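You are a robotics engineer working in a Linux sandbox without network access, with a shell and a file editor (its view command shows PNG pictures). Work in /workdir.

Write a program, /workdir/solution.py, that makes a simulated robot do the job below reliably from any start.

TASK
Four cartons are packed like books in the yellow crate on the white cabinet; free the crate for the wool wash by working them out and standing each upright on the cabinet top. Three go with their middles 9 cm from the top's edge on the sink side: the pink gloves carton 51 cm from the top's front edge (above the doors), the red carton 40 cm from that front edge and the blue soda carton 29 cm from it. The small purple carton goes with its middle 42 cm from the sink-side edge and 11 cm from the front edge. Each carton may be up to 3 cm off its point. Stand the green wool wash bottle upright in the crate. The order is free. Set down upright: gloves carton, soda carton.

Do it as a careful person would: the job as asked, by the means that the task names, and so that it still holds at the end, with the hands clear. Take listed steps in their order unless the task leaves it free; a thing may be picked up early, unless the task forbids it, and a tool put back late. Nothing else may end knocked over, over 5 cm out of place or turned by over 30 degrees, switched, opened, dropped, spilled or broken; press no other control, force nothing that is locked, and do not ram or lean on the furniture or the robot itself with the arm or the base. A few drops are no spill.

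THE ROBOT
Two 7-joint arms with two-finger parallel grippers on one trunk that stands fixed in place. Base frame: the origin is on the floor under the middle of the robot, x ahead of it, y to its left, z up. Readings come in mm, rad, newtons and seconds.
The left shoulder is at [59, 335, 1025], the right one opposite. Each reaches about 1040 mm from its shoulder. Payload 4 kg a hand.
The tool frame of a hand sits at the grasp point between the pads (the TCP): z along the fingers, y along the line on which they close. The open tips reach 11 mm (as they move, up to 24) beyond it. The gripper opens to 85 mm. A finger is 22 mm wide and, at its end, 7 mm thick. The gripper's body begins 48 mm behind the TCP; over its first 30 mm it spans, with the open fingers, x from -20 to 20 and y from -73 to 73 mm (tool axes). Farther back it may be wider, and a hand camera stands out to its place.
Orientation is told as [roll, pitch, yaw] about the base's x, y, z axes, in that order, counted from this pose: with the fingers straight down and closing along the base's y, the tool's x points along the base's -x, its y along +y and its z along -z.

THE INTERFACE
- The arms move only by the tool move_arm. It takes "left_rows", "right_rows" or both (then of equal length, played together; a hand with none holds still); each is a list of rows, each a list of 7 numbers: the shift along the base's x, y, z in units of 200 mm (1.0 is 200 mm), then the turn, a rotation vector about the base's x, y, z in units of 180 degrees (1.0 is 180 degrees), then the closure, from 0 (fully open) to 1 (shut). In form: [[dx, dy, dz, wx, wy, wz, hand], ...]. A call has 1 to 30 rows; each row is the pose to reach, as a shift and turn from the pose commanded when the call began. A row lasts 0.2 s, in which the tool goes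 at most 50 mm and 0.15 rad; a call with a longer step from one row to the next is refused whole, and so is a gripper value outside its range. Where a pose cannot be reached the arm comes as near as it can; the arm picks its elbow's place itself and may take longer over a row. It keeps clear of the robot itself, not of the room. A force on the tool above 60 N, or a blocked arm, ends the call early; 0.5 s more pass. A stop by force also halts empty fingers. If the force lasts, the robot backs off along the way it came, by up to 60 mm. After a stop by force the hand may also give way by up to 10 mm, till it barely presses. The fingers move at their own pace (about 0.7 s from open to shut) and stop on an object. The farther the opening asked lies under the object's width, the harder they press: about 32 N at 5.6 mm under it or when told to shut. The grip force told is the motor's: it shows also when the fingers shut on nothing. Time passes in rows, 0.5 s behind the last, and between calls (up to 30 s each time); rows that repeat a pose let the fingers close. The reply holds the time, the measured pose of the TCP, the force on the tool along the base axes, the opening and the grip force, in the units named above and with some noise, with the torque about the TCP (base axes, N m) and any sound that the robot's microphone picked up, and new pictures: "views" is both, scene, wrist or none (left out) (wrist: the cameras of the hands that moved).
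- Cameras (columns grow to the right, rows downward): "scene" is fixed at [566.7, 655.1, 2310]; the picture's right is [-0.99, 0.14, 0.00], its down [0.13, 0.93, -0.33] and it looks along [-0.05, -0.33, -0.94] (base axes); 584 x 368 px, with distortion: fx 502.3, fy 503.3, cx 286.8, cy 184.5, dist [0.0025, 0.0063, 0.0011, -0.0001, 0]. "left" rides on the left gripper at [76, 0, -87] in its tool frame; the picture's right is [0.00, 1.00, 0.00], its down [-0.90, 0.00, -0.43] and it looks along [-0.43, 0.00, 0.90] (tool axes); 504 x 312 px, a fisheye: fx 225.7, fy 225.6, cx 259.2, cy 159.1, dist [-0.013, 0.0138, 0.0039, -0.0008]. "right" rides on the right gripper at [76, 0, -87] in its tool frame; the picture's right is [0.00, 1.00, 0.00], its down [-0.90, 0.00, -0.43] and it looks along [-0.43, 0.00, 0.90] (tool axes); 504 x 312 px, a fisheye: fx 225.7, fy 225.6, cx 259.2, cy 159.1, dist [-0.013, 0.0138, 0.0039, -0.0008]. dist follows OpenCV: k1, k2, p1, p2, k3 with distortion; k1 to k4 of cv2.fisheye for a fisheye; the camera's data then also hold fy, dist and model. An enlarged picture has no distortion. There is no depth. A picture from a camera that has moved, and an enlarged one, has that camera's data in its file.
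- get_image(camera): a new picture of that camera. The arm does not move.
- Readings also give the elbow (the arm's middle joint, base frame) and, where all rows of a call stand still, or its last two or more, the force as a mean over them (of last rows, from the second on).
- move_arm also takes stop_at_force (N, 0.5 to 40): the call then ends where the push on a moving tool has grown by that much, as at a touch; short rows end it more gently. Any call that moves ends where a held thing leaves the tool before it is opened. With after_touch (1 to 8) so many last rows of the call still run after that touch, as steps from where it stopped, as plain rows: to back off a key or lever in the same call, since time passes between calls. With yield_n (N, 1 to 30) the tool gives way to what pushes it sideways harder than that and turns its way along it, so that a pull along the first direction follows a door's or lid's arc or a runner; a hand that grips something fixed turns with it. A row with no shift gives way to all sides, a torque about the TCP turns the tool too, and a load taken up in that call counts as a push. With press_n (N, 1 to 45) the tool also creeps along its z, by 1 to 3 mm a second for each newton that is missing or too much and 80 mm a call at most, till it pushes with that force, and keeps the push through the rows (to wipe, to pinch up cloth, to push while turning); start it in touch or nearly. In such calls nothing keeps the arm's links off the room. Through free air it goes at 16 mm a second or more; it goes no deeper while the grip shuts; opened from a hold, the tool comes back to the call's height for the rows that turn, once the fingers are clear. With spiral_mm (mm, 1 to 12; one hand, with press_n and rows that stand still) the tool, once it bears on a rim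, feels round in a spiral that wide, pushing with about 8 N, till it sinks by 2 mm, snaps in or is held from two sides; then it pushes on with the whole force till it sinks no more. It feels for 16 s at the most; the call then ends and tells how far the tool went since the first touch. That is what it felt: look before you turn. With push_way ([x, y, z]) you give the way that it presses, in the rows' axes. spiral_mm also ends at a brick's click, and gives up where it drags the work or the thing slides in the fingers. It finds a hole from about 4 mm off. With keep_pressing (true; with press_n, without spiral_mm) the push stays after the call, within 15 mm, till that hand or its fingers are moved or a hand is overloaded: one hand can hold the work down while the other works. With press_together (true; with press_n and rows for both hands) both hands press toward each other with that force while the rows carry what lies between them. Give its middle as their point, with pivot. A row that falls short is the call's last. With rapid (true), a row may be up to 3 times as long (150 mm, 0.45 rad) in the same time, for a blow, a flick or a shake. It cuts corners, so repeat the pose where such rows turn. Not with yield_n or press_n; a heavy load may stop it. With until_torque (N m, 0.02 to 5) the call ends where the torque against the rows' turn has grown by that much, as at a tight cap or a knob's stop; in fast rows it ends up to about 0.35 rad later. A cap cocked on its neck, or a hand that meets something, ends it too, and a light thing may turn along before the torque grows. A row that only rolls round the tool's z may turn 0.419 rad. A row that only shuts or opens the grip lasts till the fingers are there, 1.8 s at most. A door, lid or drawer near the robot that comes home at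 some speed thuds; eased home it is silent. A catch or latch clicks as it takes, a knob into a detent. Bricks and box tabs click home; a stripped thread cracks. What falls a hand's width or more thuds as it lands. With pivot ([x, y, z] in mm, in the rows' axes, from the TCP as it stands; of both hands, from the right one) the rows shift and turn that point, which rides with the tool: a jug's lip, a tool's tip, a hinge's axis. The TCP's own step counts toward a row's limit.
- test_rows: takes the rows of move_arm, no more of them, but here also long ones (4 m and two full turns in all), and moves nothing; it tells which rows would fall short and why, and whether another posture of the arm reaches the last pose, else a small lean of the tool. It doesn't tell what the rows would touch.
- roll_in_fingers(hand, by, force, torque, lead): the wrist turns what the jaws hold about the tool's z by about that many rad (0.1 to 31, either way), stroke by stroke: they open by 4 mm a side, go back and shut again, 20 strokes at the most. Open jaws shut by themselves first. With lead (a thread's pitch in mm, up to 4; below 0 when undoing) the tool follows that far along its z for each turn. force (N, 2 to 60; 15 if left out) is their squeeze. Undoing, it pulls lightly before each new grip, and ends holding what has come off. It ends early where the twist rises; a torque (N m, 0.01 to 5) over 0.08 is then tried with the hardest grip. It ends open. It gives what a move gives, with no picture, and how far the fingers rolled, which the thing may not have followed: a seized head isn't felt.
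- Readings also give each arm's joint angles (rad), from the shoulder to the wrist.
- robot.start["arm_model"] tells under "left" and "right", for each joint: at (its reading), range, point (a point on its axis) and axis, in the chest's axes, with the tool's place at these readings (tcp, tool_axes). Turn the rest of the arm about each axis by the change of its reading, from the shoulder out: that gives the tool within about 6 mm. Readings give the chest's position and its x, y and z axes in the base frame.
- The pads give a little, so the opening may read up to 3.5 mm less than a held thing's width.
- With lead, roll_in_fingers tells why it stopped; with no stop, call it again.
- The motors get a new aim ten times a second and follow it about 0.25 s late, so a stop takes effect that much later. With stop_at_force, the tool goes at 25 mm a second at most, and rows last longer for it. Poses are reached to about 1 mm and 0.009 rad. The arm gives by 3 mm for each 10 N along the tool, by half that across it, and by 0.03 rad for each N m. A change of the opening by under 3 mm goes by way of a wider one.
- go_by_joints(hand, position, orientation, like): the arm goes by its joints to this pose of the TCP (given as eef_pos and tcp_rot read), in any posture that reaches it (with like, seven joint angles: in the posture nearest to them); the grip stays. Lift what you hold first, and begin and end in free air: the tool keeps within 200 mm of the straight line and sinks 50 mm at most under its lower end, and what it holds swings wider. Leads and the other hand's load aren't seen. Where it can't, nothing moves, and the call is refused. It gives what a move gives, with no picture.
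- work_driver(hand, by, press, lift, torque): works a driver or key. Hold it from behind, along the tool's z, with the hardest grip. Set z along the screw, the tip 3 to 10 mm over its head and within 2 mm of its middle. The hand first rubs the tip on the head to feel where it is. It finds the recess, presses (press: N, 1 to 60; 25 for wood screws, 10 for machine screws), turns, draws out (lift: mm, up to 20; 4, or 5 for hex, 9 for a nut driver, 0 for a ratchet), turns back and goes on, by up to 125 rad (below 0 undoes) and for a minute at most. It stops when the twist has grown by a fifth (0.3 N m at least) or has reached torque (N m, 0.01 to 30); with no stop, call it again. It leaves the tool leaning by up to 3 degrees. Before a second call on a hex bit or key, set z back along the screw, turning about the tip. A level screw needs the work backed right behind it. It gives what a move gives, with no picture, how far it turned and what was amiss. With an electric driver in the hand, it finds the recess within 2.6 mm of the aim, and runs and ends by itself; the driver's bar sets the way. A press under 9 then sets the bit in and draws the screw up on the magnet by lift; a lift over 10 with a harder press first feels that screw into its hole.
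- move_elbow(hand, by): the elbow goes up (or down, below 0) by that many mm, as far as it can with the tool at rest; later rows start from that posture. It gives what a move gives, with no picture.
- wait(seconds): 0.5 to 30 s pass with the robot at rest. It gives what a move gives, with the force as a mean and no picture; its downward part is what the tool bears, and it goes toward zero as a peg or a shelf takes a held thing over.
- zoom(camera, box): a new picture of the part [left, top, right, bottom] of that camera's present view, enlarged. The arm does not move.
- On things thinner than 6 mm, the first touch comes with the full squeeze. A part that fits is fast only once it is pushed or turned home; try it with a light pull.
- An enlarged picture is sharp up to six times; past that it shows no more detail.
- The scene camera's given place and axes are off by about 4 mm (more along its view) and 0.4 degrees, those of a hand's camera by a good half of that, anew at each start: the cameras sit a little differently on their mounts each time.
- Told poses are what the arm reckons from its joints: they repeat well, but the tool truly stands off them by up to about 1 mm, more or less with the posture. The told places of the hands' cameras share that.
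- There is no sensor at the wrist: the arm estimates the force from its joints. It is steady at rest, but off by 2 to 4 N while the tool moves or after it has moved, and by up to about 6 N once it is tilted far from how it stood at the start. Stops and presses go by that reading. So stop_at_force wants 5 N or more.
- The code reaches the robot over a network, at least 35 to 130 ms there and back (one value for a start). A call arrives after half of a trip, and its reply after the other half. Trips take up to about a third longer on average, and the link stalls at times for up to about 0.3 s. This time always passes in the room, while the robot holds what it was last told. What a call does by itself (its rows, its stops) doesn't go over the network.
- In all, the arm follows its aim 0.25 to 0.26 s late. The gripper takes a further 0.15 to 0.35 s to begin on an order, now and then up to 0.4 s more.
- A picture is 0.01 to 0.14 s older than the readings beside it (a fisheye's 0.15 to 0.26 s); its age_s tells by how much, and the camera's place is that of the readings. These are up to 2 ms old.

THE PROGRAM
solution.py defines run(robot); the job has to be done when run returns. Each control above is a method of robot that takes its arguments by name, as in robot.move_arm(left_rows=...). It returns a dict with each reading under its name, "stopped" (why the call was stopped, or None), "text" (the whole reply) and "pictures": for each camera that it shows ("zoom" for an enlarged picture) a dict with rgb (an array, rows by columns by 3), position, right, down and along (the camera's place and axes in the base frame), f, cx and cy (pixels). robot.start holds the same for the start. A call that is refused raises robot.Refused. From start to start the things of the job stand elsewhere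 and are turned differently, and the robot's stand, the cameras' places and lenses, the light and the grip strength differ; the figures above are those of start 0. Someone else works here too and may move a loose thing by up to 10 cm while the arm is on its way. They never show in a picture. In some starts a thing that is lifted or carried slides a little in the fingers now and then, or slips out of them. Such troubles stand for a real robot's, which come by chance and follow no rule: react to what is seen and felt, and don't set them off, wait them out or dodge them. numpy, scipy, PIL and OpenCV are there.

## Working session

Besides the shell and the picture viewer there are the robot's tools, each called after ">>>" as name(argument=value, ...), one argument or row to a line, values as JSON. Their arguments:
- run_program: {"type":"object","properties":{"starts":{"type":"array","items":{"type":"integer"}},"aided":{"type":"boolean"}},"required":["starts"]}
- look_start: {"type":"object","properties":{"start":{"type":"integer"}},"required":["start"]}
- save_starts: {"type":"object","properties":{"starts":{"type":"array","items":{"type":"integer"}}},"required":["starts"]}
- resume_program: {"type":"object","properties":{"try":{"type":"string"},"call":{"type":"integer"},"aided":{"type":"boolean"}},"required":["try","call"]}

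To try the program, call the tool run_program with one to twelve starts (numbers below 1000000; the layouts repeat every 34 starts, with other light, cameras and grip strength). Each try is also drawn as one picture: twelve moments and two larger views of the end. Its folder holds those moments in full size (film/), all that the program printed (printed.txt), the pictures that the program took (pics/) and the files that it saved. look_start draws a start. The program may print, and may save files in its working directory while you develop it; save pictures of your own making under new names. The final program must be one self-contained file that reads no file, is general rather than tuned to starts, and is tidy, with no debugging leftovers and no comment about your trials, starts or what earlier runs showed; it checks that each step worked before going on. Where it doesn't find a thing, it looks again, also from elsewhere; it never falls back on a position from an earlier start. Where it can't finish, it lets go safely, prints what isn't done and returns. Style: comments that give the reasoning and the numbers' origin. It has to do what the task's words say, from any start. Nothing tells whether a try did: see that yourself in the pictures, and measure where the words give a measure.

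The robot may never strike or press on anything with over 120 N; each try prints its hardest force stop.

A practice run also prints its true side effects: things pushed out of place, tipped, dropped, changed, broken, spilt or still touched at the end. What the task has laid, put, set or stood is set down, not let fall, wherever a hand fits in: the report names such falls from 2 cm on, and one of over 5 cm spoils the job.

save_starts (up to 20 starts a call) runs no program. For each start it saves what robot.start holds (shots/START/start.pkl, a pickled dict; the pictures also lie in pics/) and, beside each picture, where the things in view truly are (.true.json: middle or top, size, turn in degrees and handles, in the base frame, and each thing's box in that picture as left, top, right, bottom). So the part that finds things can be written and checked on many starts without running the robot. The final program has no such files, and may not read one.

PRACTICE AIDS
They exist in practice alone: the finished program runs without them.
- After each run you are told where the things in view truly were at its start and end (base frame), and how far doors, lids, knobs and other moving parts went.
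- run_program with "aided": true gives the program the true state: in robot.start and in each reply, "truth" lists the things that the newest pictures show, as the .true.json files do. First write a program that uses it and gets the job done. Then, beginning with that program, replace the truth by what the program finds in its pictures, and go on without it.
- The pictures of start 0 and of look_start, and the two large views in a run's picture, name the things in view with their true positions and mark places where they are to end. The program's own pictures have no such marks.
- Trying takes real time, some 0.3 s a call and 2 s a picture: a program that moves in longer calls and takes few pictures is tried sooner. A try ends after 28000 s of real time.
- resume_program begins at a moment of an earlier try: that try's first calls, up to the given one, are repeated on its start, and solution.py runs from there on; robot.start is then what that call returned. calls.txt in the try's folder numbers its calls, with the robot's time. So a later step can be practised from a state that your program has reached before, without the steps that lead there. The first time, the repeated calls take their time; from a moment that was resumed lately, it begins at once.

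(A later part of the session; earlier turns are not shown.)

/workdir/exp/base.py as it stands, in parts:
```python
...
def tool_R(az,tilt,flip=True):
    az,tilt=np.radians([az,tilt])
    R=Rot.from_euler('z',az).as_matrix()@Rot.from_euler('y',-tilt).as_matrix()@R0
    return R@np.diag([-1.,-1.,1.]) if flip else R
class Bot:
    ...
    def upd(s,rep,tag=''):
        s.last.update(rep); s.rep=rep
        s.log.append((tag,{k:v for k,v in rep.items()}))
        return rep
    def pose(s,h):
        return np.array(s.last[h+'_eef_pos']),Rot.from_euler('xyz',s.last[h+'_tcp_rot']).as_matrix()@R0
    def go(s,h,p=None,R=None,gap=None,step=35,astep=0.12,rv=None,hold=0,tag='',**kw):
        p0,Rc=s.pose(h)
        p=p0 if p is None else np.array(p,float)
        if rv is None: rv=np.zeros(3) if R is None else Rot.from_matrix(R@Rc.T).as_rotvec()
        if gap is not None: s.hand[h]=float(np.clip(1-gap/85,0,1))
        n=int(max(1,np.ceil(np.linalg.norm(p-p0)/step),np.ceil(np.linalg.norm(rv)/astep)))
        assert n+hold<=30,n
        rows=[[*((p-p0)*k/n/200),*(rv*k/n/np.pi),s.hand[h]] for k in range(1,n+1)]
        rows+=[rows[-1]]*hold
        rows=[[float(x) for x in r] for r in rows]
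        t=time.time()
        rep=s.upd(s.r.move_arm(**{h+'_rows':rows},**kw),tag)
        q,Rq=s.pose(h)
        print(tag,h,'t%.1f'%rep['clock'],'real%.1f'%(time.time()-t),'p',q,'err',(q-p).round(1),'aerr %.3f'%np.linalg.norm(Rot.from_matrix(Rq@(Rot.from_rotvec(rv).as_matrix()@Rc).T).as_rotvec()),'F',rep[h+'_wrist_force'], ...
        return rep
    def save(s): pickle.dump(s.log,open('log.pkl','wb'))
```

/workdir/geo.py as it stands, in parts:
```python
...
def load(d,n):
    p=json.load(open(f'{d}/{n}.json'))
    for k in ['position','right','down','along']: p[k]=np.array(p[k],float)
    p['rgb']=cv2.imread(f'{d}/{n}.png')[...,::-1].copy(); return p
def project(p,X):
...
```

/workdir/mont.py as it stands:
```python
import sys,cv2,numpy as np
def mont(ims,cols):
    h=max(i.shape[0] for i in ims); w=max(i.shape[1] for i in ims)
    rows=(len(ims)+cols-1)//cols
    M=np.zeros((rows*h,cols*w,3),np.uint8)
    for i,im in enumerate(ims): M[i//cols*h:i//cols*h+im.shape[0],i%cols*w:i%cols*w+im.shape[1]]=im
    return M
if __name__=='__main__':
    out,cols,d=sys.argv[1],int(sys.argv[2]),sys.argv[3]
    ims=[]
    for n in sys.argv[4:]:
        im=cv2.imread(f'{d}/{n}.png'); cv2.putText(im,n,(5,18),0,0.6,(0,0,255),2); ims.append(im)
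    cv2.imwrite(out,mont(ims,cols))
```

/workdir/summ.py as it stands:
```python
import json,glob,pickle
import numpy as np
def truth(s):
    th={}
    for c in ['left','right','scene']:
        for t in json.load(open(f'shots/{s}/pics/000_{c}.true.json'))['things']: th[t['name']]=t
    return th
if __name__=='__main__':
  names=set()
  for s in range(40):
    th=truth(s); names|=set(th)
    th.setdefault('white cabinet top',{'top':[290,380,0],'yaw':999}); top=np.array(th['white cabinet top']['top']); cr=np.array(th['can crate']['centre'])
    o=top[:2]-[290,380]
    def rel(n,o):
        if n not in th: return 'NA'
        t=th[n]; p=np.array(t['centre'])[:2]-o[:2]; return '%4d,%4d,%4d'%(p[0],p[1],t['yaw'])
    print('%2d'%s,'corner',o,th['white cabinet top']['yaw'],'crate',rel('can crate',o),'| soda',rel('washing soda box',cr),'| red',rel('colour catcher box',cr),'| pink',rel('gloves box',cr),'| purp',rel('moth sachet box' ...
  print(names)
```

View /workdir/v/a.png

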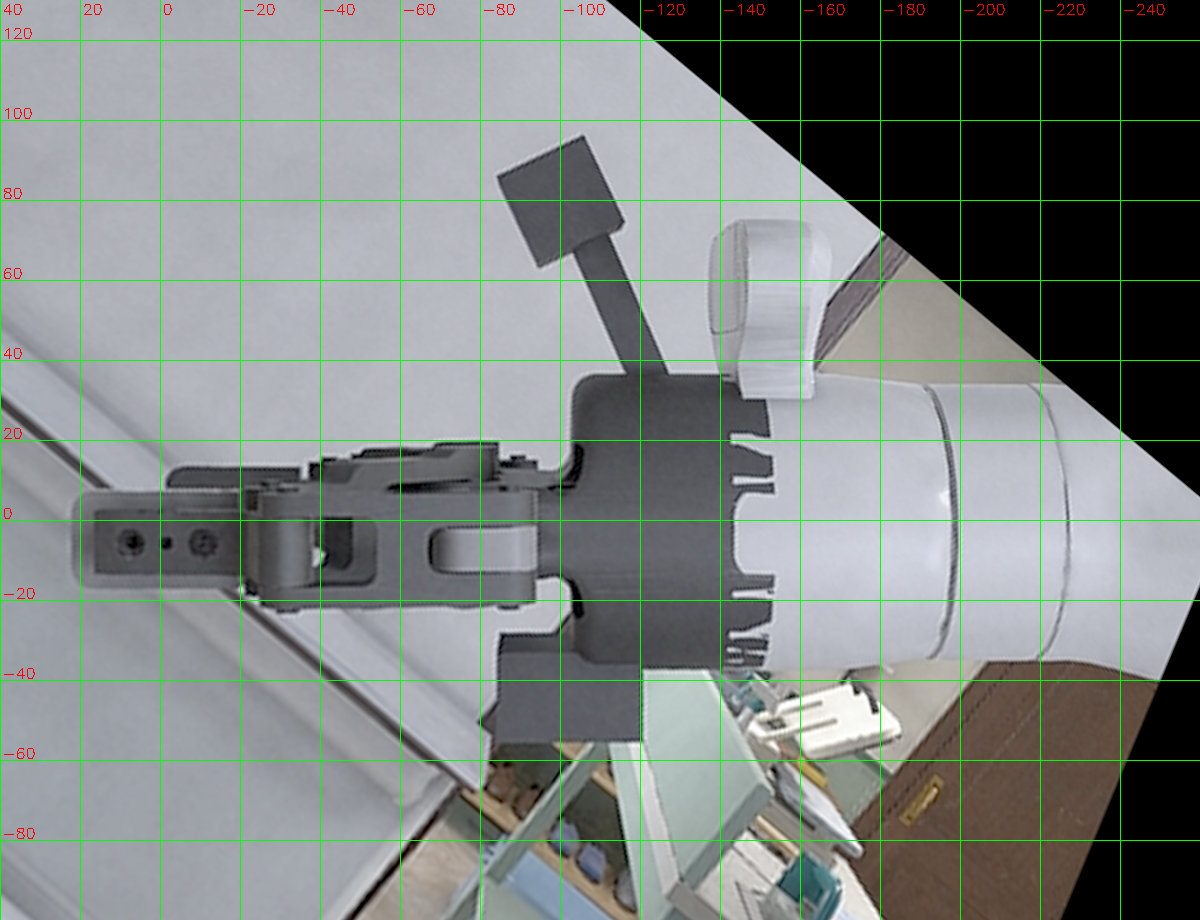

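```bash
cd /workdir
python3 - <<'E'
from geo import *
from summ import truth
for s in range(40):
    th=truth(s)
    if 'wool wash bottle cap' in th:
        c=th['wool wash bottle cap']; b=th['wool wash bottle']
        d=np.array(c['centre'])-b['centre']; a=np.radians(b['yaw'])
        print(s,c['size'],c['foot_top_z'],b['foot_top_z'],round(d[0]*np.cos(a)+d[1]*np.sin(a),1),round(-d[0]*np.sin(a)+d[1]*np.cos(a),1))
d='runs/003_start0/pics'
ims=[]
C=np.array([868,-65,0.])
for n in ['017_zoom','019_zoom','016_right']:
    p=load(d,n)
    v=C-p['position']; v[2]=0; v/=np.linalg.norm(v); r=np.array([v[1],-v[0],0])
    print(np.degrees(np.arctan2(v[1],v[0])))
    zs,xs=np.meshgrid(np.arange(1170,840,-1/3),np.arange(-80,80,1/3),indexing='ij')
    X=C+xs[...,None]*r+zs[...,None]*np.array([0,0,1])
    uv=project(p,X).astype(np.float32)
    im=cv2.remap(p['rgb'][...,::-1],uv[...,0],uv[...,1],cv2.INTER_CUBIC)
    for z in range(1160,840,-20): c=int((1170-z)*3); cv2.line(im,(0,c),(480,c),(255,255,0),1); cv2.putText(im,str(z),(2,c-2),0,.5,(0,0,255),1)
    for x in range(-60,80,20): r=int((80+x)*3); cv2.line(im,(r,0),(r,990),(255,255,0),1); cv2.putText(im,str(x),(r+2,14),0,.5,(0,0,255),1)
    ims.append(im)
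cv2.imwrite('v/a.png',np.hstack(ims))
E
```

```text
1 [49.0, 48.0, 46.0] [1105.0, 1151.0] [870.0, 1116.0] 4.2 -0.7
2 [49.0, 48.0, 46.0] [1105.0, 1151.0] [870.0, 1116.0] 5.1 0.3
3 [49.0, 48.0, 46.0] [1105.0, 1151.0] [870.0, 1116.0] 4.4 -0.5
5 [49.0, 48.0, 46.0] [1105.0, 1151.0] [870.0, 1116.0] 4.1 0.2
6 [49.0, 48.0, 46.0] [1105.0, 1151.0] [870.0, 1116.0] 5.0 -0.2
8 [49.0, 48.0, 46.0] [1105.0, 1151.0] [870.0, 1116.0] 4.5 -0.4
9 [49.0, 48.0, 46.0] [1105.0, 1151.0] [870.0, 1116.0] 5.0 -0.4
12 [49.0, 48.0, 46.0] [1105.0, 1151.0] [870.0, 1116.0] 4.4 0.7
13 [49.0, 48.0, 46.0] [1105.0, 1151.0] [870.0, 1116.0] 5.0 -0.4
17 [49.0, 48.0, 46.0] [1105.0, 1151.0] [870.0, 1116.0] 4.5 -0.3
18 [49.0, 48.0, 46.0] [1105.0, 1151.0] [870.0, 1116.0] 5.4 -0.3
25 [49.0, 48.0, 46.0] [1105.0, 1151.0] [870.0, 1116.0] 4.2 -0.7
28 [49.0, 48.0, 46.0] [1105.0, 1151.0] [870.0, 1116.0] 5.0 0.5
29 [49.0, 48.0, 46.0] [1105.0, 1151.0] [870.0, 1116.0] 5.1 0.4
30 [49.0, 48.0, 46.0] [1105.0, 1151.0] [870.0, 1116.0] 5.0 1.0
33 [49.0, 48.0, 46.0] [1105.0, 1151.0] [870.0, 1116.0] 5.0 0.2
35 [49.0, 48.0, 46.0] [1105.0, 1151.0] [870.0, 1116.0] 4.2 -0.7
36 [49.0, 48.0, 46.0] [1105.0, 1151.0] [870.0, 1116.0] 5.1 0.3
37 [49.0, 48.0, 46.0] [1105.0, 1151.0] [870.0, 1116.0] 4.4 -0.5
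39 [49.0, 48.0, 46.0] [1105.0, 1151.0] [870.0, 1116.0] 5.1 0.5
46.08092418666068
4.783571917119122
46.14608559311403
```

View /workdir/v/a.png

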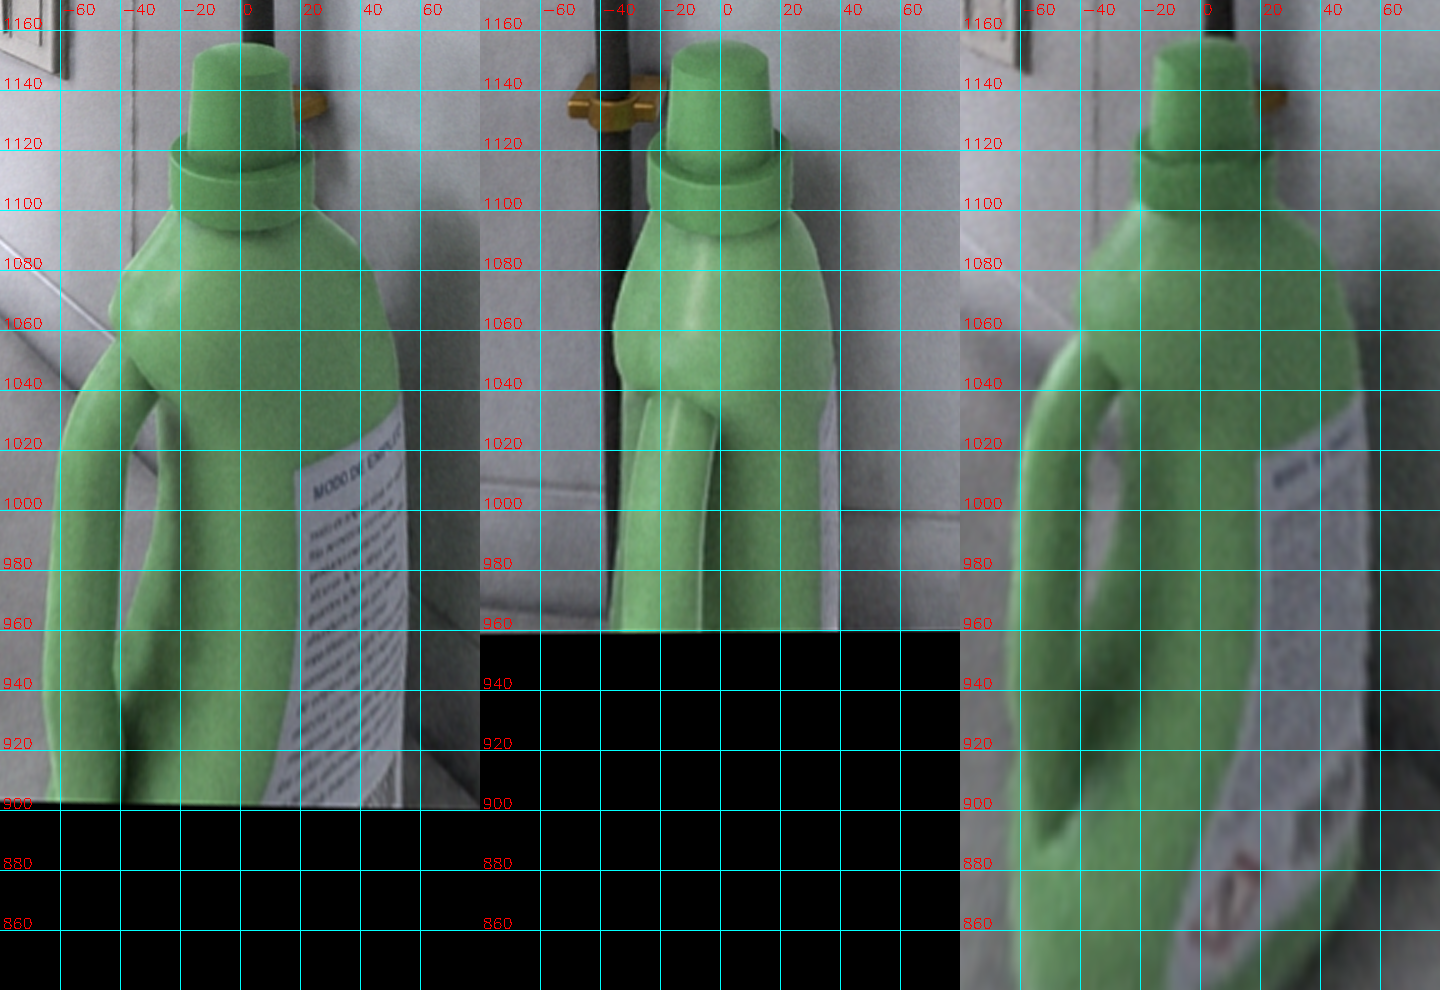

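```bash
cd /workdir
cat > kin0.py <<'E'
import numpy as np,pickle
from scipy.spatial.transform import Rotation as Rot
R0=np.diag([-1.,1.,-1.])
class Arm:
    def __init__(s,m,chest):
        s.at=np.array(m['at']); s.pt=np.array(m['point'])+chest; s.ax=np.array(m['axis']); s.ax/=np.linalg.norm(s.ax,axis=1)[:,None]
        s.tcp=np.array(m['tcp'])+chest; s.R=np.array(m['tool_axes']).T; s.rng=np.array(m['range'])
    def fk(s,q):
        R=np.eye(3); t=np.zeros(3); P=[];A=[]
        for i in range(7):
            P.append(R@s.pt[i]+t); A.append(R@s.ax[i])
            Ri=Rot.from_rotvec(s.ax[i]*(q[i]-s.at[i])).as_matrix()
            t=t+R@(s.pt[i]-Ri@s.pt[i]); R=R@Ri
        return R@s.tcp+t,R@s.R,np.array(P),np.array(A)
    def ik(s,q,p,R,W=np.ones(7),it=6):
        q=np.array(q,float)
        for _ in range(it):
            pp,RR,P,A=s.fk(q)
            e=np.r_[(p-pp)/1000,Rot.from_matrix(R@RR.T).as_rotvec()]
            J=np.vstack([np.cross(A,pp-P).T/1000,A.T])*W
            q=np.clip(q+W*(J.T@np.linalg.solve(J@J.T+1e-5*np.eye(6),e)),s.rng[:,0],s.rng[:,1])
        return q
if __name__=='__main__':
    st=pickle.load(open('shots/0/start.pkl','rb')); log=pickle.load(open('runs/003_start0/log.pkl','rb'))
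    for h in ['right','left']:
        a=Arm(st['arm_model'][h],np.array(st['chest position'])); last=st
        for tag,r in log:
            if h+'_joint angles' not in r: continue
            q0=np.array(last[h+'_joint angles']); q1=np.array(r[h+'_joint angles']); last=r
            if abs(q1-q0).max()<0.05 or tag=='flip': continue
            p0,Ra,_,_=a.fk(q0); p1,Rb,P1,_=a.fk(q1); rv=Rot.from_matrix(Rb@Ra.T).as_rotvec(); q=q0
            for k in np.linspace(0,1,30)[1:]: q=a.ik(q,p0+(p1-p0)*k,Rot.from_rotvec(rv*k).as_matrix()@Ra,it=3)
            print(h,tag,'fkerr',(p1-r[h+'_eef_pos']).round(1),'dq',(q-q1).round(2),'elbow',(a.fk(q)[2][3]-P1[3]).round())
E
python3 kin0.py
```

```text
right up fkerr [-0.1  0.2  0. ] dq [ 0.   -0.    0.01  0.   -0.    0.    0.  ] elbow [-0.  0. -0.]
right dq fkerr [-0.3  0.7  0.2] dq [ 0.68 -0.07  0.88  0.02 -0.14 -0.01  0.  ] elbow [-15.  38.   3.]
right v fkerr [ 0.1  0.1 -0. ] dq [ 0.02 -0.    0.02  0.   -0.   -0.    0.  ] elbow [-0.  0.  0.]
right v fkerr [-0.3 -0.1  0.5] dq [ 0.04 -0.01  0.02  0.   -0.04  0.02  0.05] elbow [ 1. -7. -1.]
right v fkerr [ 0.5 -0.5  0.1] dq [ 0.03  0.01  0.04  0.   -0.01 -0.02 -0.01] elbow [ 4.  5. -2.]
right v fkerr [ 0.1 -0.7 -0.3] dq [ 0.  0.  0.  0. -0. -0. -0.] elbow [ 0.  0. -0.]
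right v fkerr [ 0.4 -0.5  1. ] dq [-0.02 -0.04 -0.06 -0.   -0.15  0.    0.18] elbow [  3. -15.  12.]
right v fkerr [-0.2  0.5  0.4] dq [ 0.   -0.    0.   -0.   -0.    0.    0.01] elbow [-0. -2.  1.]
right v fkerr [0.4 0.2 0.1] dq [ 0.06 -0.06 -0.02  0.    0.11  0.02 -0.09] elbow [ 14. -18.   8.]
left up fkerr [ 0.2  0.5 -0.5] dq [-0.01  0.   -0.01 -0.    0.    0.   -0.01] elbow [ 0.  1. -0.]
left dq fkerr [-0.4  0.2 -0.2] dq [-0.    0.   -0.01 -0.    0.    0.   -0.  ] elbow [ 0.  0. -0.]
left v fkerr [-0.4 -0.1 -0.2] dq [ 0. -0.  0.  0.  0. -0. -0.] elbow [-0.  0. -0.]
left v fkerr [-0.4 -0.2 -0.2] dq [ 0.02 -0.02 -0.02 -0.   -0.05 -0.02  0.06] elbow [ 8.  3. -7.]
left v fkerr [-0.1  0.2  0.2] dq [-0.01  0.03  0.03  0.   -0.03  0.01  0.04] elbow [-4. -5. 10.]
```

```bash
cd /workdir
python3 - <<'E'
s=open('exp/base.py').read()
a=s.index("        print(tag,h,'t%.1f'"); b=s.index("        return rep\n    def save")
s=s[:a]+"        print(tag,h,'t%.1f'%rep['clock'],'p',q,'err',(q-p).round(),'F',rep[h+'_wrist_force'],'gap',rep[h+'_finger_gap'],rep[h+'_gripper_force'],'q',np.round(rep[h+'_joint angles'],1),rep['stopped'] or '',rep.get('sound',''))\n"+s[b:]
open('exp/base.py','w').write(s)
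E
cat > exp/e2.py <<'E'
N={'pink':'gloves box','red':'colour catcher box','blue':'washing soda box','purple':'moth sachet box','bottle':'wool wash bottle','crate':'can crate','top':'white cabinet top'}
def run(robot):
    b=Bot(robot); T={}
    def tr(rep,k=None):
        for t in rep.get('truth',[]): T[t['name']]=t
        if k:
            t=T[N[k]]; print('    truth',k,t['centre'],t['yaw'],t['tilt'],t['foot_top_z'],'seen' if any(x['name']==N[k] for x in rep['truth']) else 'OLD')
    tr(robot.start)
    C=lambda k:np.array(T[N[k]]['centre'])
    o=np.array(T[N['top']]['top'])-[300,400,0]
    b.go('left',[380,380,1250],tag='up'); b.go('right',[380,-250,1250],tag='up')
    for h in ['left','right']: b.go(h,rv=np.array([0,0,np.pi]),astep=0.3,tag='flip')
    def weigh(h,k):
        r=b.upd(robot.wait(seconds=0.6)); print('    weigh',k,r[h+'_wrist_force'],r[h+'_torque'])
    def carton(h,k,tilt,low,goal,az2=0):
        H=T[N[k]]['size'][2]; W=T[N[k]]['size'][1]; t=np.radians(tilt); e=22.3 if W<50 else 20
        R=tool_R(0,tilt); c=C(k)
        g=np.array([c[0]-8*np.sin(t),c[1],low+e*np.cos(t)+11*np.sin(t)])
        tr(b.go(h,[g[0],g[1],1150],R,gap=W+22,tag=k+' above',views='wrist'),k)
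        c=C(k); g[:2]=c[0]-8*np.sin(t),c[1]
        b.go(h,g+[0,0,30],tag='near'); b.go(h,g,tag='down',stop_at_force=8); weigh(h,k)
        tr(b.go(h,gap=0,tag='shut',views='wrist'),k)
        tr(b.go(h,g+[0,0,20],step=10,tag='lift',views='wrist'),k); weigh(h,k)
        tr(b.go(h,g+[0,0,175],step=20,tag='lift',views='wrist'),k)
        p=np.array([o[0]+goal[0]-8*np.sin(t),o[1]+goal[1],g[2]-4])
        tr(b.go(h,[g[0],p[1],g[2]+175],tool_R(az2,tilt),step=25,tag='carry',views='wrist'),k)
        tr(b.go(h,[p[0],p[1],g[2]+175],step=25,tag='carry',views='wrist'),k)
        tr(b.go(h,p+[0,0,25],step=25,tag='lower',views='wrist'),k)
        tr(b.go(h,p-[0,0,5],stop_at_force=6,tag='set',views='wrist'),k); weigh(h,k)
        tr(b.go(h,gap=W+22,tag='open',views='wrist'),k)
        tr(b.go(h,p+[-30,0,110],tag='away',views='wrist'),k)
    carton('right','pink',45,1027,(522,90))
    carton('right','blue',10,1027,(272,90))
    carton('right','red',30,985,(402,90))
    b.go('right',[450,-280,1200],tool_R(0,30),tag='park')
    carton('left','purple',20,975,(110,420))
    b.go('left',[380,400,1250],tool_R(0,30),tag='park')
    h='right';k='bottle'
    def cap():
        t=T[N[k]]; a=np.radians(t['yaw']); return np.array([t['centre'][0]+5*np.cos(a),t['centre'][1]+5*np.sin(a),1113])
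    c=cap(); az=np.degrees(np.arctan2(c[1]+335,c[0]-59)); R=tool_R(az,60)
    tr(b.go(h,c-120*R[:,2],R,gap=85,tag='pre',views='wrist'),k); c=cap()
    b.go(h,c-60*R[:,2],tag='pre');g=c-5*R[:,2]+[0,0,3]; b.go(h,g,tag='in',stop_at_force=8); weigh(h,k)
    tr(b.go(h,gap=0,tag='shut',views='wrist'),k)
    tr(b.go(h,g+[0,0,20],step=10,tag='lift',views='wrist'),k); weigh(h,k)
    cr=C('crate')
    tr(b.go(h,[cr[0]+200,o[1]+225,g[2]+120],step=20,tag='carry',views='both'),k)
    tr(b.go(h,[cr[0],cr[1],g[2]+120],step=20,tag='carry',views='both'),k)
    tr(b.go(h,[cr[0],cr[1],g[2]+25],step=20,tag='lower',views='wrist'),k)
    tr(b.go(h,[cr[0],cr[1],g[2]-5],stop_at_force=8,tag='set',views='wrist'),k); weigh(h,k)
    tr(b.go(h,gap=85,tag='open',views='wrist'),k)
    tr(b.go(h,b.pose(h)[0]+[0,0,120],tag='away',views='both'),k)
    b.save()
E
cat exp/base.py exp/e2.py > solution.py
```

```text
(no output)
```

>>> run_program(
  starts=[2],
  aided=true,
)

```text
start 2: the program ran to its end; ended at 125 s after 80 calls; force stops 0; side effects: can crate was pushed out of place; picture: runs/004_start2/film.png
truly, at the start (base frame, mm): gloves box middle [440.0, -12.0, 964.0], turned 0.0 degrees; white cabinet top top [620.0, 150.0, 870.0], turned -90.0 degrees; colour catcher box middle [440.0, 32.0, 949.0], turned 0.0 degrees; washing soda box middle [440.0, 84.0, 959.0], turned 0.0 degrees; moth sachet box middle [440.0, -56.0, 944.0], turned 0.0 degrees; wool wash bottle middle [797.0, 51.0, 993.0], turned 75.0 degrees; can crate middle [440.0, -1.0, 915.0], turned -90.0 degrees; ammonia bottle cap middle [632.0, 134.0, 1179.0], turned -49.0 degrees; ammonia bottle middle [632.0, 134.0, 1028.0], turned -49.0 degrees; bleach jug cap middle [707.0, 233.0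, 1227.0], turned -35.0 degrees; bleach jug middle [708.0, 232.0, 1053.0], turned -35.0 degrees; wool wash bottle cap middle [798.0, 56.0, 1128.0], turned 75.0 degrees
truly, at the end (base frame, mm): gloves box middle [420.0, -15.0, 964.0], turned -4.0 degrees; colour catcher box middle [412.0, 80.0, 949.0], turned -4.0 degrees; washing soda box middle [425.0, 127.0, 959.0], turned -4.0 degrees; moth sachet box middle [417.0, -55.0, 944.0], turned -4.0 degrees; wool wash bottle middle [797.0, 51.0, 993.0], turned 75.0 degrees; can crate top [414.0, 51.0, 874.0], turned -94.0 degrees; ammonia bottle cap middle [632.0, 134.0, 1179.0], turned -49.0 degrees; can crate middle [414.0, 51.0, 915.0], turned -94.0 degrees; ammonia bottle middle [632.0, 134.0, 1028.0], turned -49.0 degrees; bleach jug cap middle [707.0, 233.0, 1227.0], turned -35.0 degrees; bleach jug middle [708.0, 232.0, 1053.0], turned -35.0 degrees; wool wash bottle cap middle [798.0, 56.0, 1128.0], turned 75.0 degrees
truly, parts that move: hot tap turns from 0 (shut) to 120 (open) degrees: 0 at the start, 0 to 0 on the way, 0 at the end
4 0.1 q [ 0.4 -0.1 -0.2  1.8  0.2  1.1 -0.6]  
    truth purple [417.0, -55.0, 944.0] -4.0 0 [874.0, 1014.0] seen
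park left t107.8 p [ 380.1  400.8 1250. ] err [0. 1. 0.] F [2.7, 0.0, -0.9] gap 62.4 0.0 q [ 0.3 -0.3  0.4  1.6  0.1  1.4  0.1]  
pre right t108.9 p [ 512.   -42.1 1097.2] err [-194.  -49.  -76.] F [-0.5, 1.0, 0.0] gap 85.2 0.1 q [ 0.1  1.  -1.8  1.2  1.4  2.   3.1]  
    truth bottle [797.0, 51.0, 993.0] 75.0 0 [870.0, 1116.0] seen
pre right t109.7 p [ 513.4  -42.  1097.8] err [-239.  -74.  -45.] F [0.0, 1.9, -0.1] gap 85.2 0.0 q [ 0.1  1.  -1.8  1.2  1.4  2.   3.1]  
in right t110.5 p [ 515.6  -41.  1096.7] err [-279.  -95.  -22.] F [-0.7, 1.9, 1.8] gap 85.2 0.0 q [ 0.1  1.  -1.8  1.2  1.4  2.   3.1]  
    weigh bottle [-0.6, 1.7, 1.8] [-0.12, -0.07, 0.1]
shut right t113.6 p [ 515.5  -41.1 1096.9] err [0. 0. 0.] F [-0.4, 2.0, 1.0] gap 0.0 15.2 q [ 0.1  1.  -1.8  1.2  1.4  2.   3.1]  
    truth bottle [797.0, 51.0, 993.0] 75.0 0 [870.0, 1116.0] seen
lift right t114.4 p [ 516.3  -40.1 1096.6] err [-278.  -94.  -42.] F [0.1, 0.2, 2.2] gap 0.0 15.0 q [ 0.1  1.  -1.8  1.2  1.4  2.   3.1]  
    truth bottle [797.0, 51.0, 993.0] 75.0 0 [870.0, 1116.0] seen
    weigh bottle [0.2, -0.4, 1.8] [0.23, -0.02, 0.17]
carry right t116.4 p [ 517.4  -40.  1098.1] err [ -97.  -15. -140.] F [0.5, 1.7, 0.1] gap 0.0 15.1 q [ 0.1  1.  -1.8  1.2  1.4  2.   3.1]  
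    truth bottle [797.0, 51.0, 993.0] 75.0 0 [870.0, 1116.0] seen
carry right t117.8 p [ 484.   -12.7 1139. ] err [  70.  -64. -100.] F [0.0, 0.7, 1.3] gap 0.0 15.0 q [ 0.2  0.9 -1.7  1.1  1.4  2.1  3.1]  
    truth bottle [797.0, 51.0, 993.0] 75.0 0 [870.0, 1116.0] seen
lower right t119.5 p [ 414.6   50.4 1143.8] err [ 1. -1.  0.] F [1.0, 0.5, -0.2] gap 0.0 15.4 q [ 0.4  0.7 -1.4  1.   1.1  1.9  3. ]  
    truth bottle [797.0, 51.0, 993.0] 75.0 0 [870.0, 1116.0] seen
set right t121.3 p [ 414.2   51.4 1112.9] err [ 0.  0. -1.] F [0.7, 0.7, 0.9] gap 0.0 15.8 q [ 0.4  0.8 -1.4  1.1  1.1  1.9  2.9]  
    truth bottle [797.0, 51.0, 993.0] 75.0 0 [870.0, 1116.0] seen
    weigh bottle [1.0, 0.4, 1.0] [0.09, 0.13, 0.24]
open right t124.2 p [ 413.9   51.2 1113. ] err [-0. -0. -0.] F [0.1, 0.1, 1.2] gap 85.2 0.0 q [ 0.4  0.8 -1.4  1.1  1.1  1.9  2.9]  
    truth bottle [797.0, 51.0, 993.0] 75.0 0 [870.0, 1116.0] seen
away right t125.4 p [ 412.9   50.9 1187.1] err [ -1.  -0. -46.] F [0.1, 0.6, 0.2] gap 85.2 0.0 q [ 0.5  0.7 -1.5  0.9  1.2  2.1  3.1]  
    truth bottle [797.0, 51.0, 993.0] 75.0 0 [870.0, 1116.0] seen
```

```bash
cd /workdir; head -60 runs/004_start2/printed.txt | cut -c1-200
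```

```text
up left t3.5 p [ 380.1  380.6 1250.7] err [0. 1. 1.] F [1.4, -0.2, -0.6] gap 85.2 0.1 q [-1.1  0.2 -1.3  1.1  0.2  2.   3.1]  
up right t5.3 p [ 379.7 -249.8 1250.4] err [-0.  0.  0.] F [-0.3, 0.9, 0.1] gap 85.2 0.2 q [-0.2  0.1 -0.5  1.1  0.1  1.9  2.8]  
flip left t8.9 p [ 380.   380.4 1250.3] err [-0.  0.  0.] F [0.6, 0.2, 0.1] gap 85.2 0.1 q [-0.   0.1  0.2  1.1 -0.   1.9  0.2]  
flip right t11.4 p [ 379.3 -249.2 1248.4] err [-0. -0. -2.] F [-1.3, 0.5, 0.9] gap 85.2 0.1 q [-0.7  0.4 -1.7  1.1  0.5  2.   3.1]  
pink above right t12.8 p [ 379.8 -243.3 1244.3] err [ -55. -231.   94.] F [0.3, 0.7, 2.3] gap 61.9 0.1 q [-0.7  0.5 -1.7  1.1  0.5  2.1  3.1]  
    truth pink [440.0, -12.0, 964.0] 0.0 0 [874.0, 1054.0] seen
near right t15.3 p [ 434.3  -11.2 1080.6] err [-0.  1.  0.] F [-0.6, -0.5, 1.0] gap 62.4 0.2 q [ 0.1  0.7 -1.3  1.2  0.7  1.7  2.7]  
down right t16.8 p [ 434.8  -11.4 1072.2] err [ 0.  1. 22.] F [0.8, 0.9, 2.8] gap 62.4 0.7 q [ 0.1  0.7 -1.3  1.2  0.7  1.7  2.6] stopped in row 1 (right hand): the force on the tool changed by as muc
    weigh pink [0.2, 0.3, 3.2] [0.04, -0.12, -0.02]
shut right t19.6 p [ 433.3  -10.9 1075.8] err [-2.  1.  4.] F [-2.4, 2.7, 8.7] gap 0.0 15.4 q [ 0.1  0.7 -1.3  1.2  0.7  1.7  2.6]  
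    truth pink [458.0, -31.0, 963.0] 0.0 0 [873.0, 1053.0] seen
lift right t20.5 p [ 433.3  -11.  1074.4] err [-1.  1.  4.] F [-2.3, 2.4, 15.7] gap 0.0 15.6 q [ 0.1  0.7 -1.3  1.2  0.7  1.7  2.6]  
    truth pink [458.0, -31.0, 962.0] 0.0 0 [872.0, 1052.0] seen
    weigh pink [-2.6, 2.7, 15.5] [-0.03, 0.0, -0.06]
lift right t24.3 p [ 436.8  -14.5 1218.1] err [ 2. -2. -7.] F [0.7, 1.5, 0.5] gap 0.0 15.2 q [ 0.5  0.6 -0.7  0.6  0.4  2.1  3. ]  
    truth pink [459.0, -32.0, 964.0] 0.0 0 [874.0, 1054.0] seen
carry right t25.3 p [ 435.5  -20.1 1215.4] err [  1. 140. -10.] F [-1.0, 1.5, 1.7] gap 0.0 15.1 q [ 0.5  0.6 -0.8  0.6  0.5  2.1  3.1]  
    truth pink [459.0, -32.0, 964.0] 0.0 0 [874.0, 1054.0] seen
carry right t26.2 p [ 446.2  -25.  1213.6] err [-390.  135.  -12.] F [-1.3, 1.2, 0.7] gap 0.0 15.3 q [ 0.4  0.6 -0.9  0.6  0.6  2.   3.1]  
    truth pink [459.0, -32.0, 964.0] 0.0 0 [874.0, 1054.0] seen
lower right t27.3 p [ 478.   -37.3 1199.6] err [-358.  123.  128.] F [-1.6, 1.2, 1.3] gap 0.0 15.7 q [ 0.3  0.7 -1.   0.6  0.7  2.1  3.1]  
    truth pink [459.0, -32.0, 964.0] 0.0 0 [874.0, 1054.0] seen
set right t28.8 p [ 496.   -44.  1190.1] err [-340.  116.  149.] F [-1.0, -0.1, 2.0] gap 0.0 15.3 q [ 0.3  0.7 -1.2  0.6  0.8  2.   3.1]  
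    truth pink [459.0, -32.0, 964.0] 0.0 0 [874.0, 1054.0] seen
    weigh pink [-0.6, 0.1, 1.6] [-0.06, -0.11, 0.03]
open right t31.6 p [ 495.9  -43.9 1190.1] err [ 0.  0. -0.] F [-0.4, 0.1, 2.3] gap 61.9 0.0 q [ 0.3  0.7 -1.2  0.6  0.8  2.   3.1]  
    truth pink [459.0, -32.0, 964.0] 0.0 0 [874.0, 1054.0] seen
away right t32.4 p [ 505.6  -48.7 1187.5] err [-301.  111.   31.] F [0.9, 0.0, -1.0] gap 61.9 0.0 q [ 0.3  0.7 -1.2  0.6  0.9  2.1  3.1]  
    truth pink [459.0, -32.0, 964.0] 0.0 0 [874.0, 1054.0] seen
blue above right t33.8 p [ 503.3  -46.9 1185.8] err [  65. -131.   36.] F [0.7, 0.4, 0.1] gap 77.3 0.0 q [ 0.3  0.7 -1.3  0.6  0.9  2.   3.1]  
    truth blue [440.0, 84.0, 959.0] 0.0 0 [874.0, 1044.0] seen
near right t35.7 p [ 438.3   84.5 1077.9] err [-0.  0. -1.] F [0.5, -1.0, 1.4] gap 77.3 0.0 q [ 0.5  0.8 -1.2  0.9  0.9  1.8  2.7]  
down right t37.5 p [ 439.5   83.5 1060.9] err [ 1. -0. 12.] F [0.5, 1.2, 3.1] gap 77.3 0.1 q [ 0.4  0.9 -1.2  0.9  0.9  1.8  2.7] stopped in row 1 (right hand): the force on the tool changed by as muc
    weigh blue [0.9, 1.1, 3.9] [-0.12, -0.02, 0.11]
shut right t40.5 p [ 433.6   87.8 1068.3] err [-6.  4.  7.] F [-6.9, 4.5, 14.0] gap 0.0 15.9 q [ 0.4  0.8 -1.2  0.9  0.9  1.8  2.7]  
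    truth blue [441.0, 83.0, 959.0] 0.0 0 [874.0, 1044.0] seen
lift right t41.4 p [ 442.2   81.3 1068.3] err [ 4. -3. -0.] F [-1.9, 3.2, 15.3] gap 0.0 15.7 q [ 0.4  0.8 -1.2  0.9  0.9  1.8  2.7]  
    truth blue [447.0, 79.0, 959.0] 0.0 0 [874.0, 1044.0] seen
    weigh blue [-2.5, 2.9, 14.7] [-0.29, -0.32, 0.01]
lift right t45.2 p [ 440.8   81.3 1183. ] err [  2.  -3. -41.] F [0.6, 1.1, 0.4] gap 0.0 16.2 q [ 0.8  0.7 -0.5  0.4  0.5  2.1  3.1]  
    truth blue [447.0, 79.0, 959.0] 0.0 0 [874.0, 1044.0] seen
carry right t46.5 p [ 439.3   69.  1182.9] err [  1. 229. -41.] F [0.4, 1.1, 1.5] gap 0.0 16.2 q [ 0.6  0.7 -1.   0.5  0.8  2.   3.1]  
    truth blue [447.0, 79.0, 959.0] 0.0 0 [874.0, 1044.0] seen
carry right t47.5 p [ 457.1   39.3 1186. ] err [-134.  199.  -38.] F [0.2, 1.7, -0.3] gap 0.0 16.3 q [ 0.5  0.7 -1.1  0.5  0.9  2.   3.1]  
    truth blue [447.0, 79.0, 959.0] 0.0 0 [874.0, 1044.0] seen
lower right t50.3 p [ 576.9 -141.5 1079.4] err [-14.  18.  10.] F [0.2, 0.8, 2.4] gap 0.0 16.0 q [-0.1  1.1 -1.9  1.   1.4  2.1  3.1]  
    truth blue [447.0, 79.0, 959.0] 0.0 0 [874.0, 1044.0] seen
set right t52.8 p [ 591.1 -160.2 1040. ] err [ 0. -0.  0.] F [0.0, 1.1, 1.6] gap 0.0 16.1 q [-0.2  1.1 -1.9  1.1  1.4  2.   3.1]  
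    truth blue [447.0, 79.0, 959.0] 0.0 0 [874.0, 1044.0] seen
    weigh blue [0.6, 1.5, 1.3] [-0.1, 0.19, 0.09]
open right t55.8 p [ 590.9 -159.8 1040.2] err [0. 0. 0.] F [1.3, 2.0, 1.0] gap 76.8 0.1 q [-0.2  1.1 -1.9  1.1  1.4  2.   3.1]  
    truth blue [447.0, 79.0, 959.0] 0.0 0 [874.0, 1044.0] seen
away right t56.8 p [ 578.8 -160.3 1077.3] err [ 18.  -0. -77.] F [-1.2, 1.0, 0.7] gap 76.8 0.1 q [-0.1  1.1 -1.9  1.1  1.4  2.   3.1]  
    truth blue [447.0, 79.0, 959.0] 0.0 0 [874.0, 1044.0] seen
red above right t58.2 p [ 576.9 -158.8 1077.3] err [ 140. -190.  -73.] F [0.1, 1.2, 0.3] gap 61.9 0.1 q [-0.1  1.1 -1.9  1.1  1.4  2.   3.1]  
    truth red [441.0, 31.0, 949.0] 0.0 0 [874.0, 1024.0] seen
near right t60.2 p [ 435.9   31.2 1041.6] err [-1.  0.  2.] F [1.9, -4.5, 6.1] gap 64.1 0.0 q [ 0.2  1.  -1.7  1.2  1.1  1.8  2.6]  
down right t61.4 p [ 435.9   31.1 1040.9] err [-1.  0. 31.] F [-0.1, -1.2, 3.2] gap 64.1 0.2 q [ 0.2  1.  -1.7  1.2  1.1  1.8  2.6] stopped in row 1 (right hand): the force on the tool changed by as m
    weigh red [-0.1, -2.3, 4.5] [0.21, 0.08, -0.02]
shut right t64.2 p [ 437.    31.6 1040. ] err [ 0.  1. -1.] F [-1.1, -1.7, 1.0] gap 0.0 15.7 q [ 0.2  1.  -1.6  1.2  1.1  1.8  2.6]  
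```

```bash
cd /workdir; python3 - <<'E'
s=open('exp/e2.py').read()
s=s.replace("for h in ['left','right']: b.go(h,rv=np.array([0,0,np.pi]),astep=0.3,tag='flip')","for h in ['left','right']: b.go(h,rv=np.array([0,0,-np.pi*np.sign(robot.start['arm_model'][h]['axis'][6][2])]),astep=0.3,tag='flip')")
s=s.replace("def run(robot):\n    b=Bot(robot); T={}","def run(robot):\n    b=Bot(robot); t0=time.time()\n    try: main(robot,b)\n    except AssertionError as e: print('ABORT',e)\n    b.save(); print('real',time.time()-t0)\ndef main(robot,b):\n    T={}")
s=s.replace("[380,380,1250]","[380,380,1220]").replace("[380,-250,1250]","[380,-250,1220]")
open('exp/e2.py','w').write(s)
s=open('exp/base.py').read()
s=s.replace("        return rep\n    def save","        assert rep['stopped'] or np.linalg.norm(q-p)<15\n        return rep\n    def save")
open('exp/base.py','w').write(s)
E
cat exp/base.py exp/e2.py > solution.py
```

```text
(no output)
```

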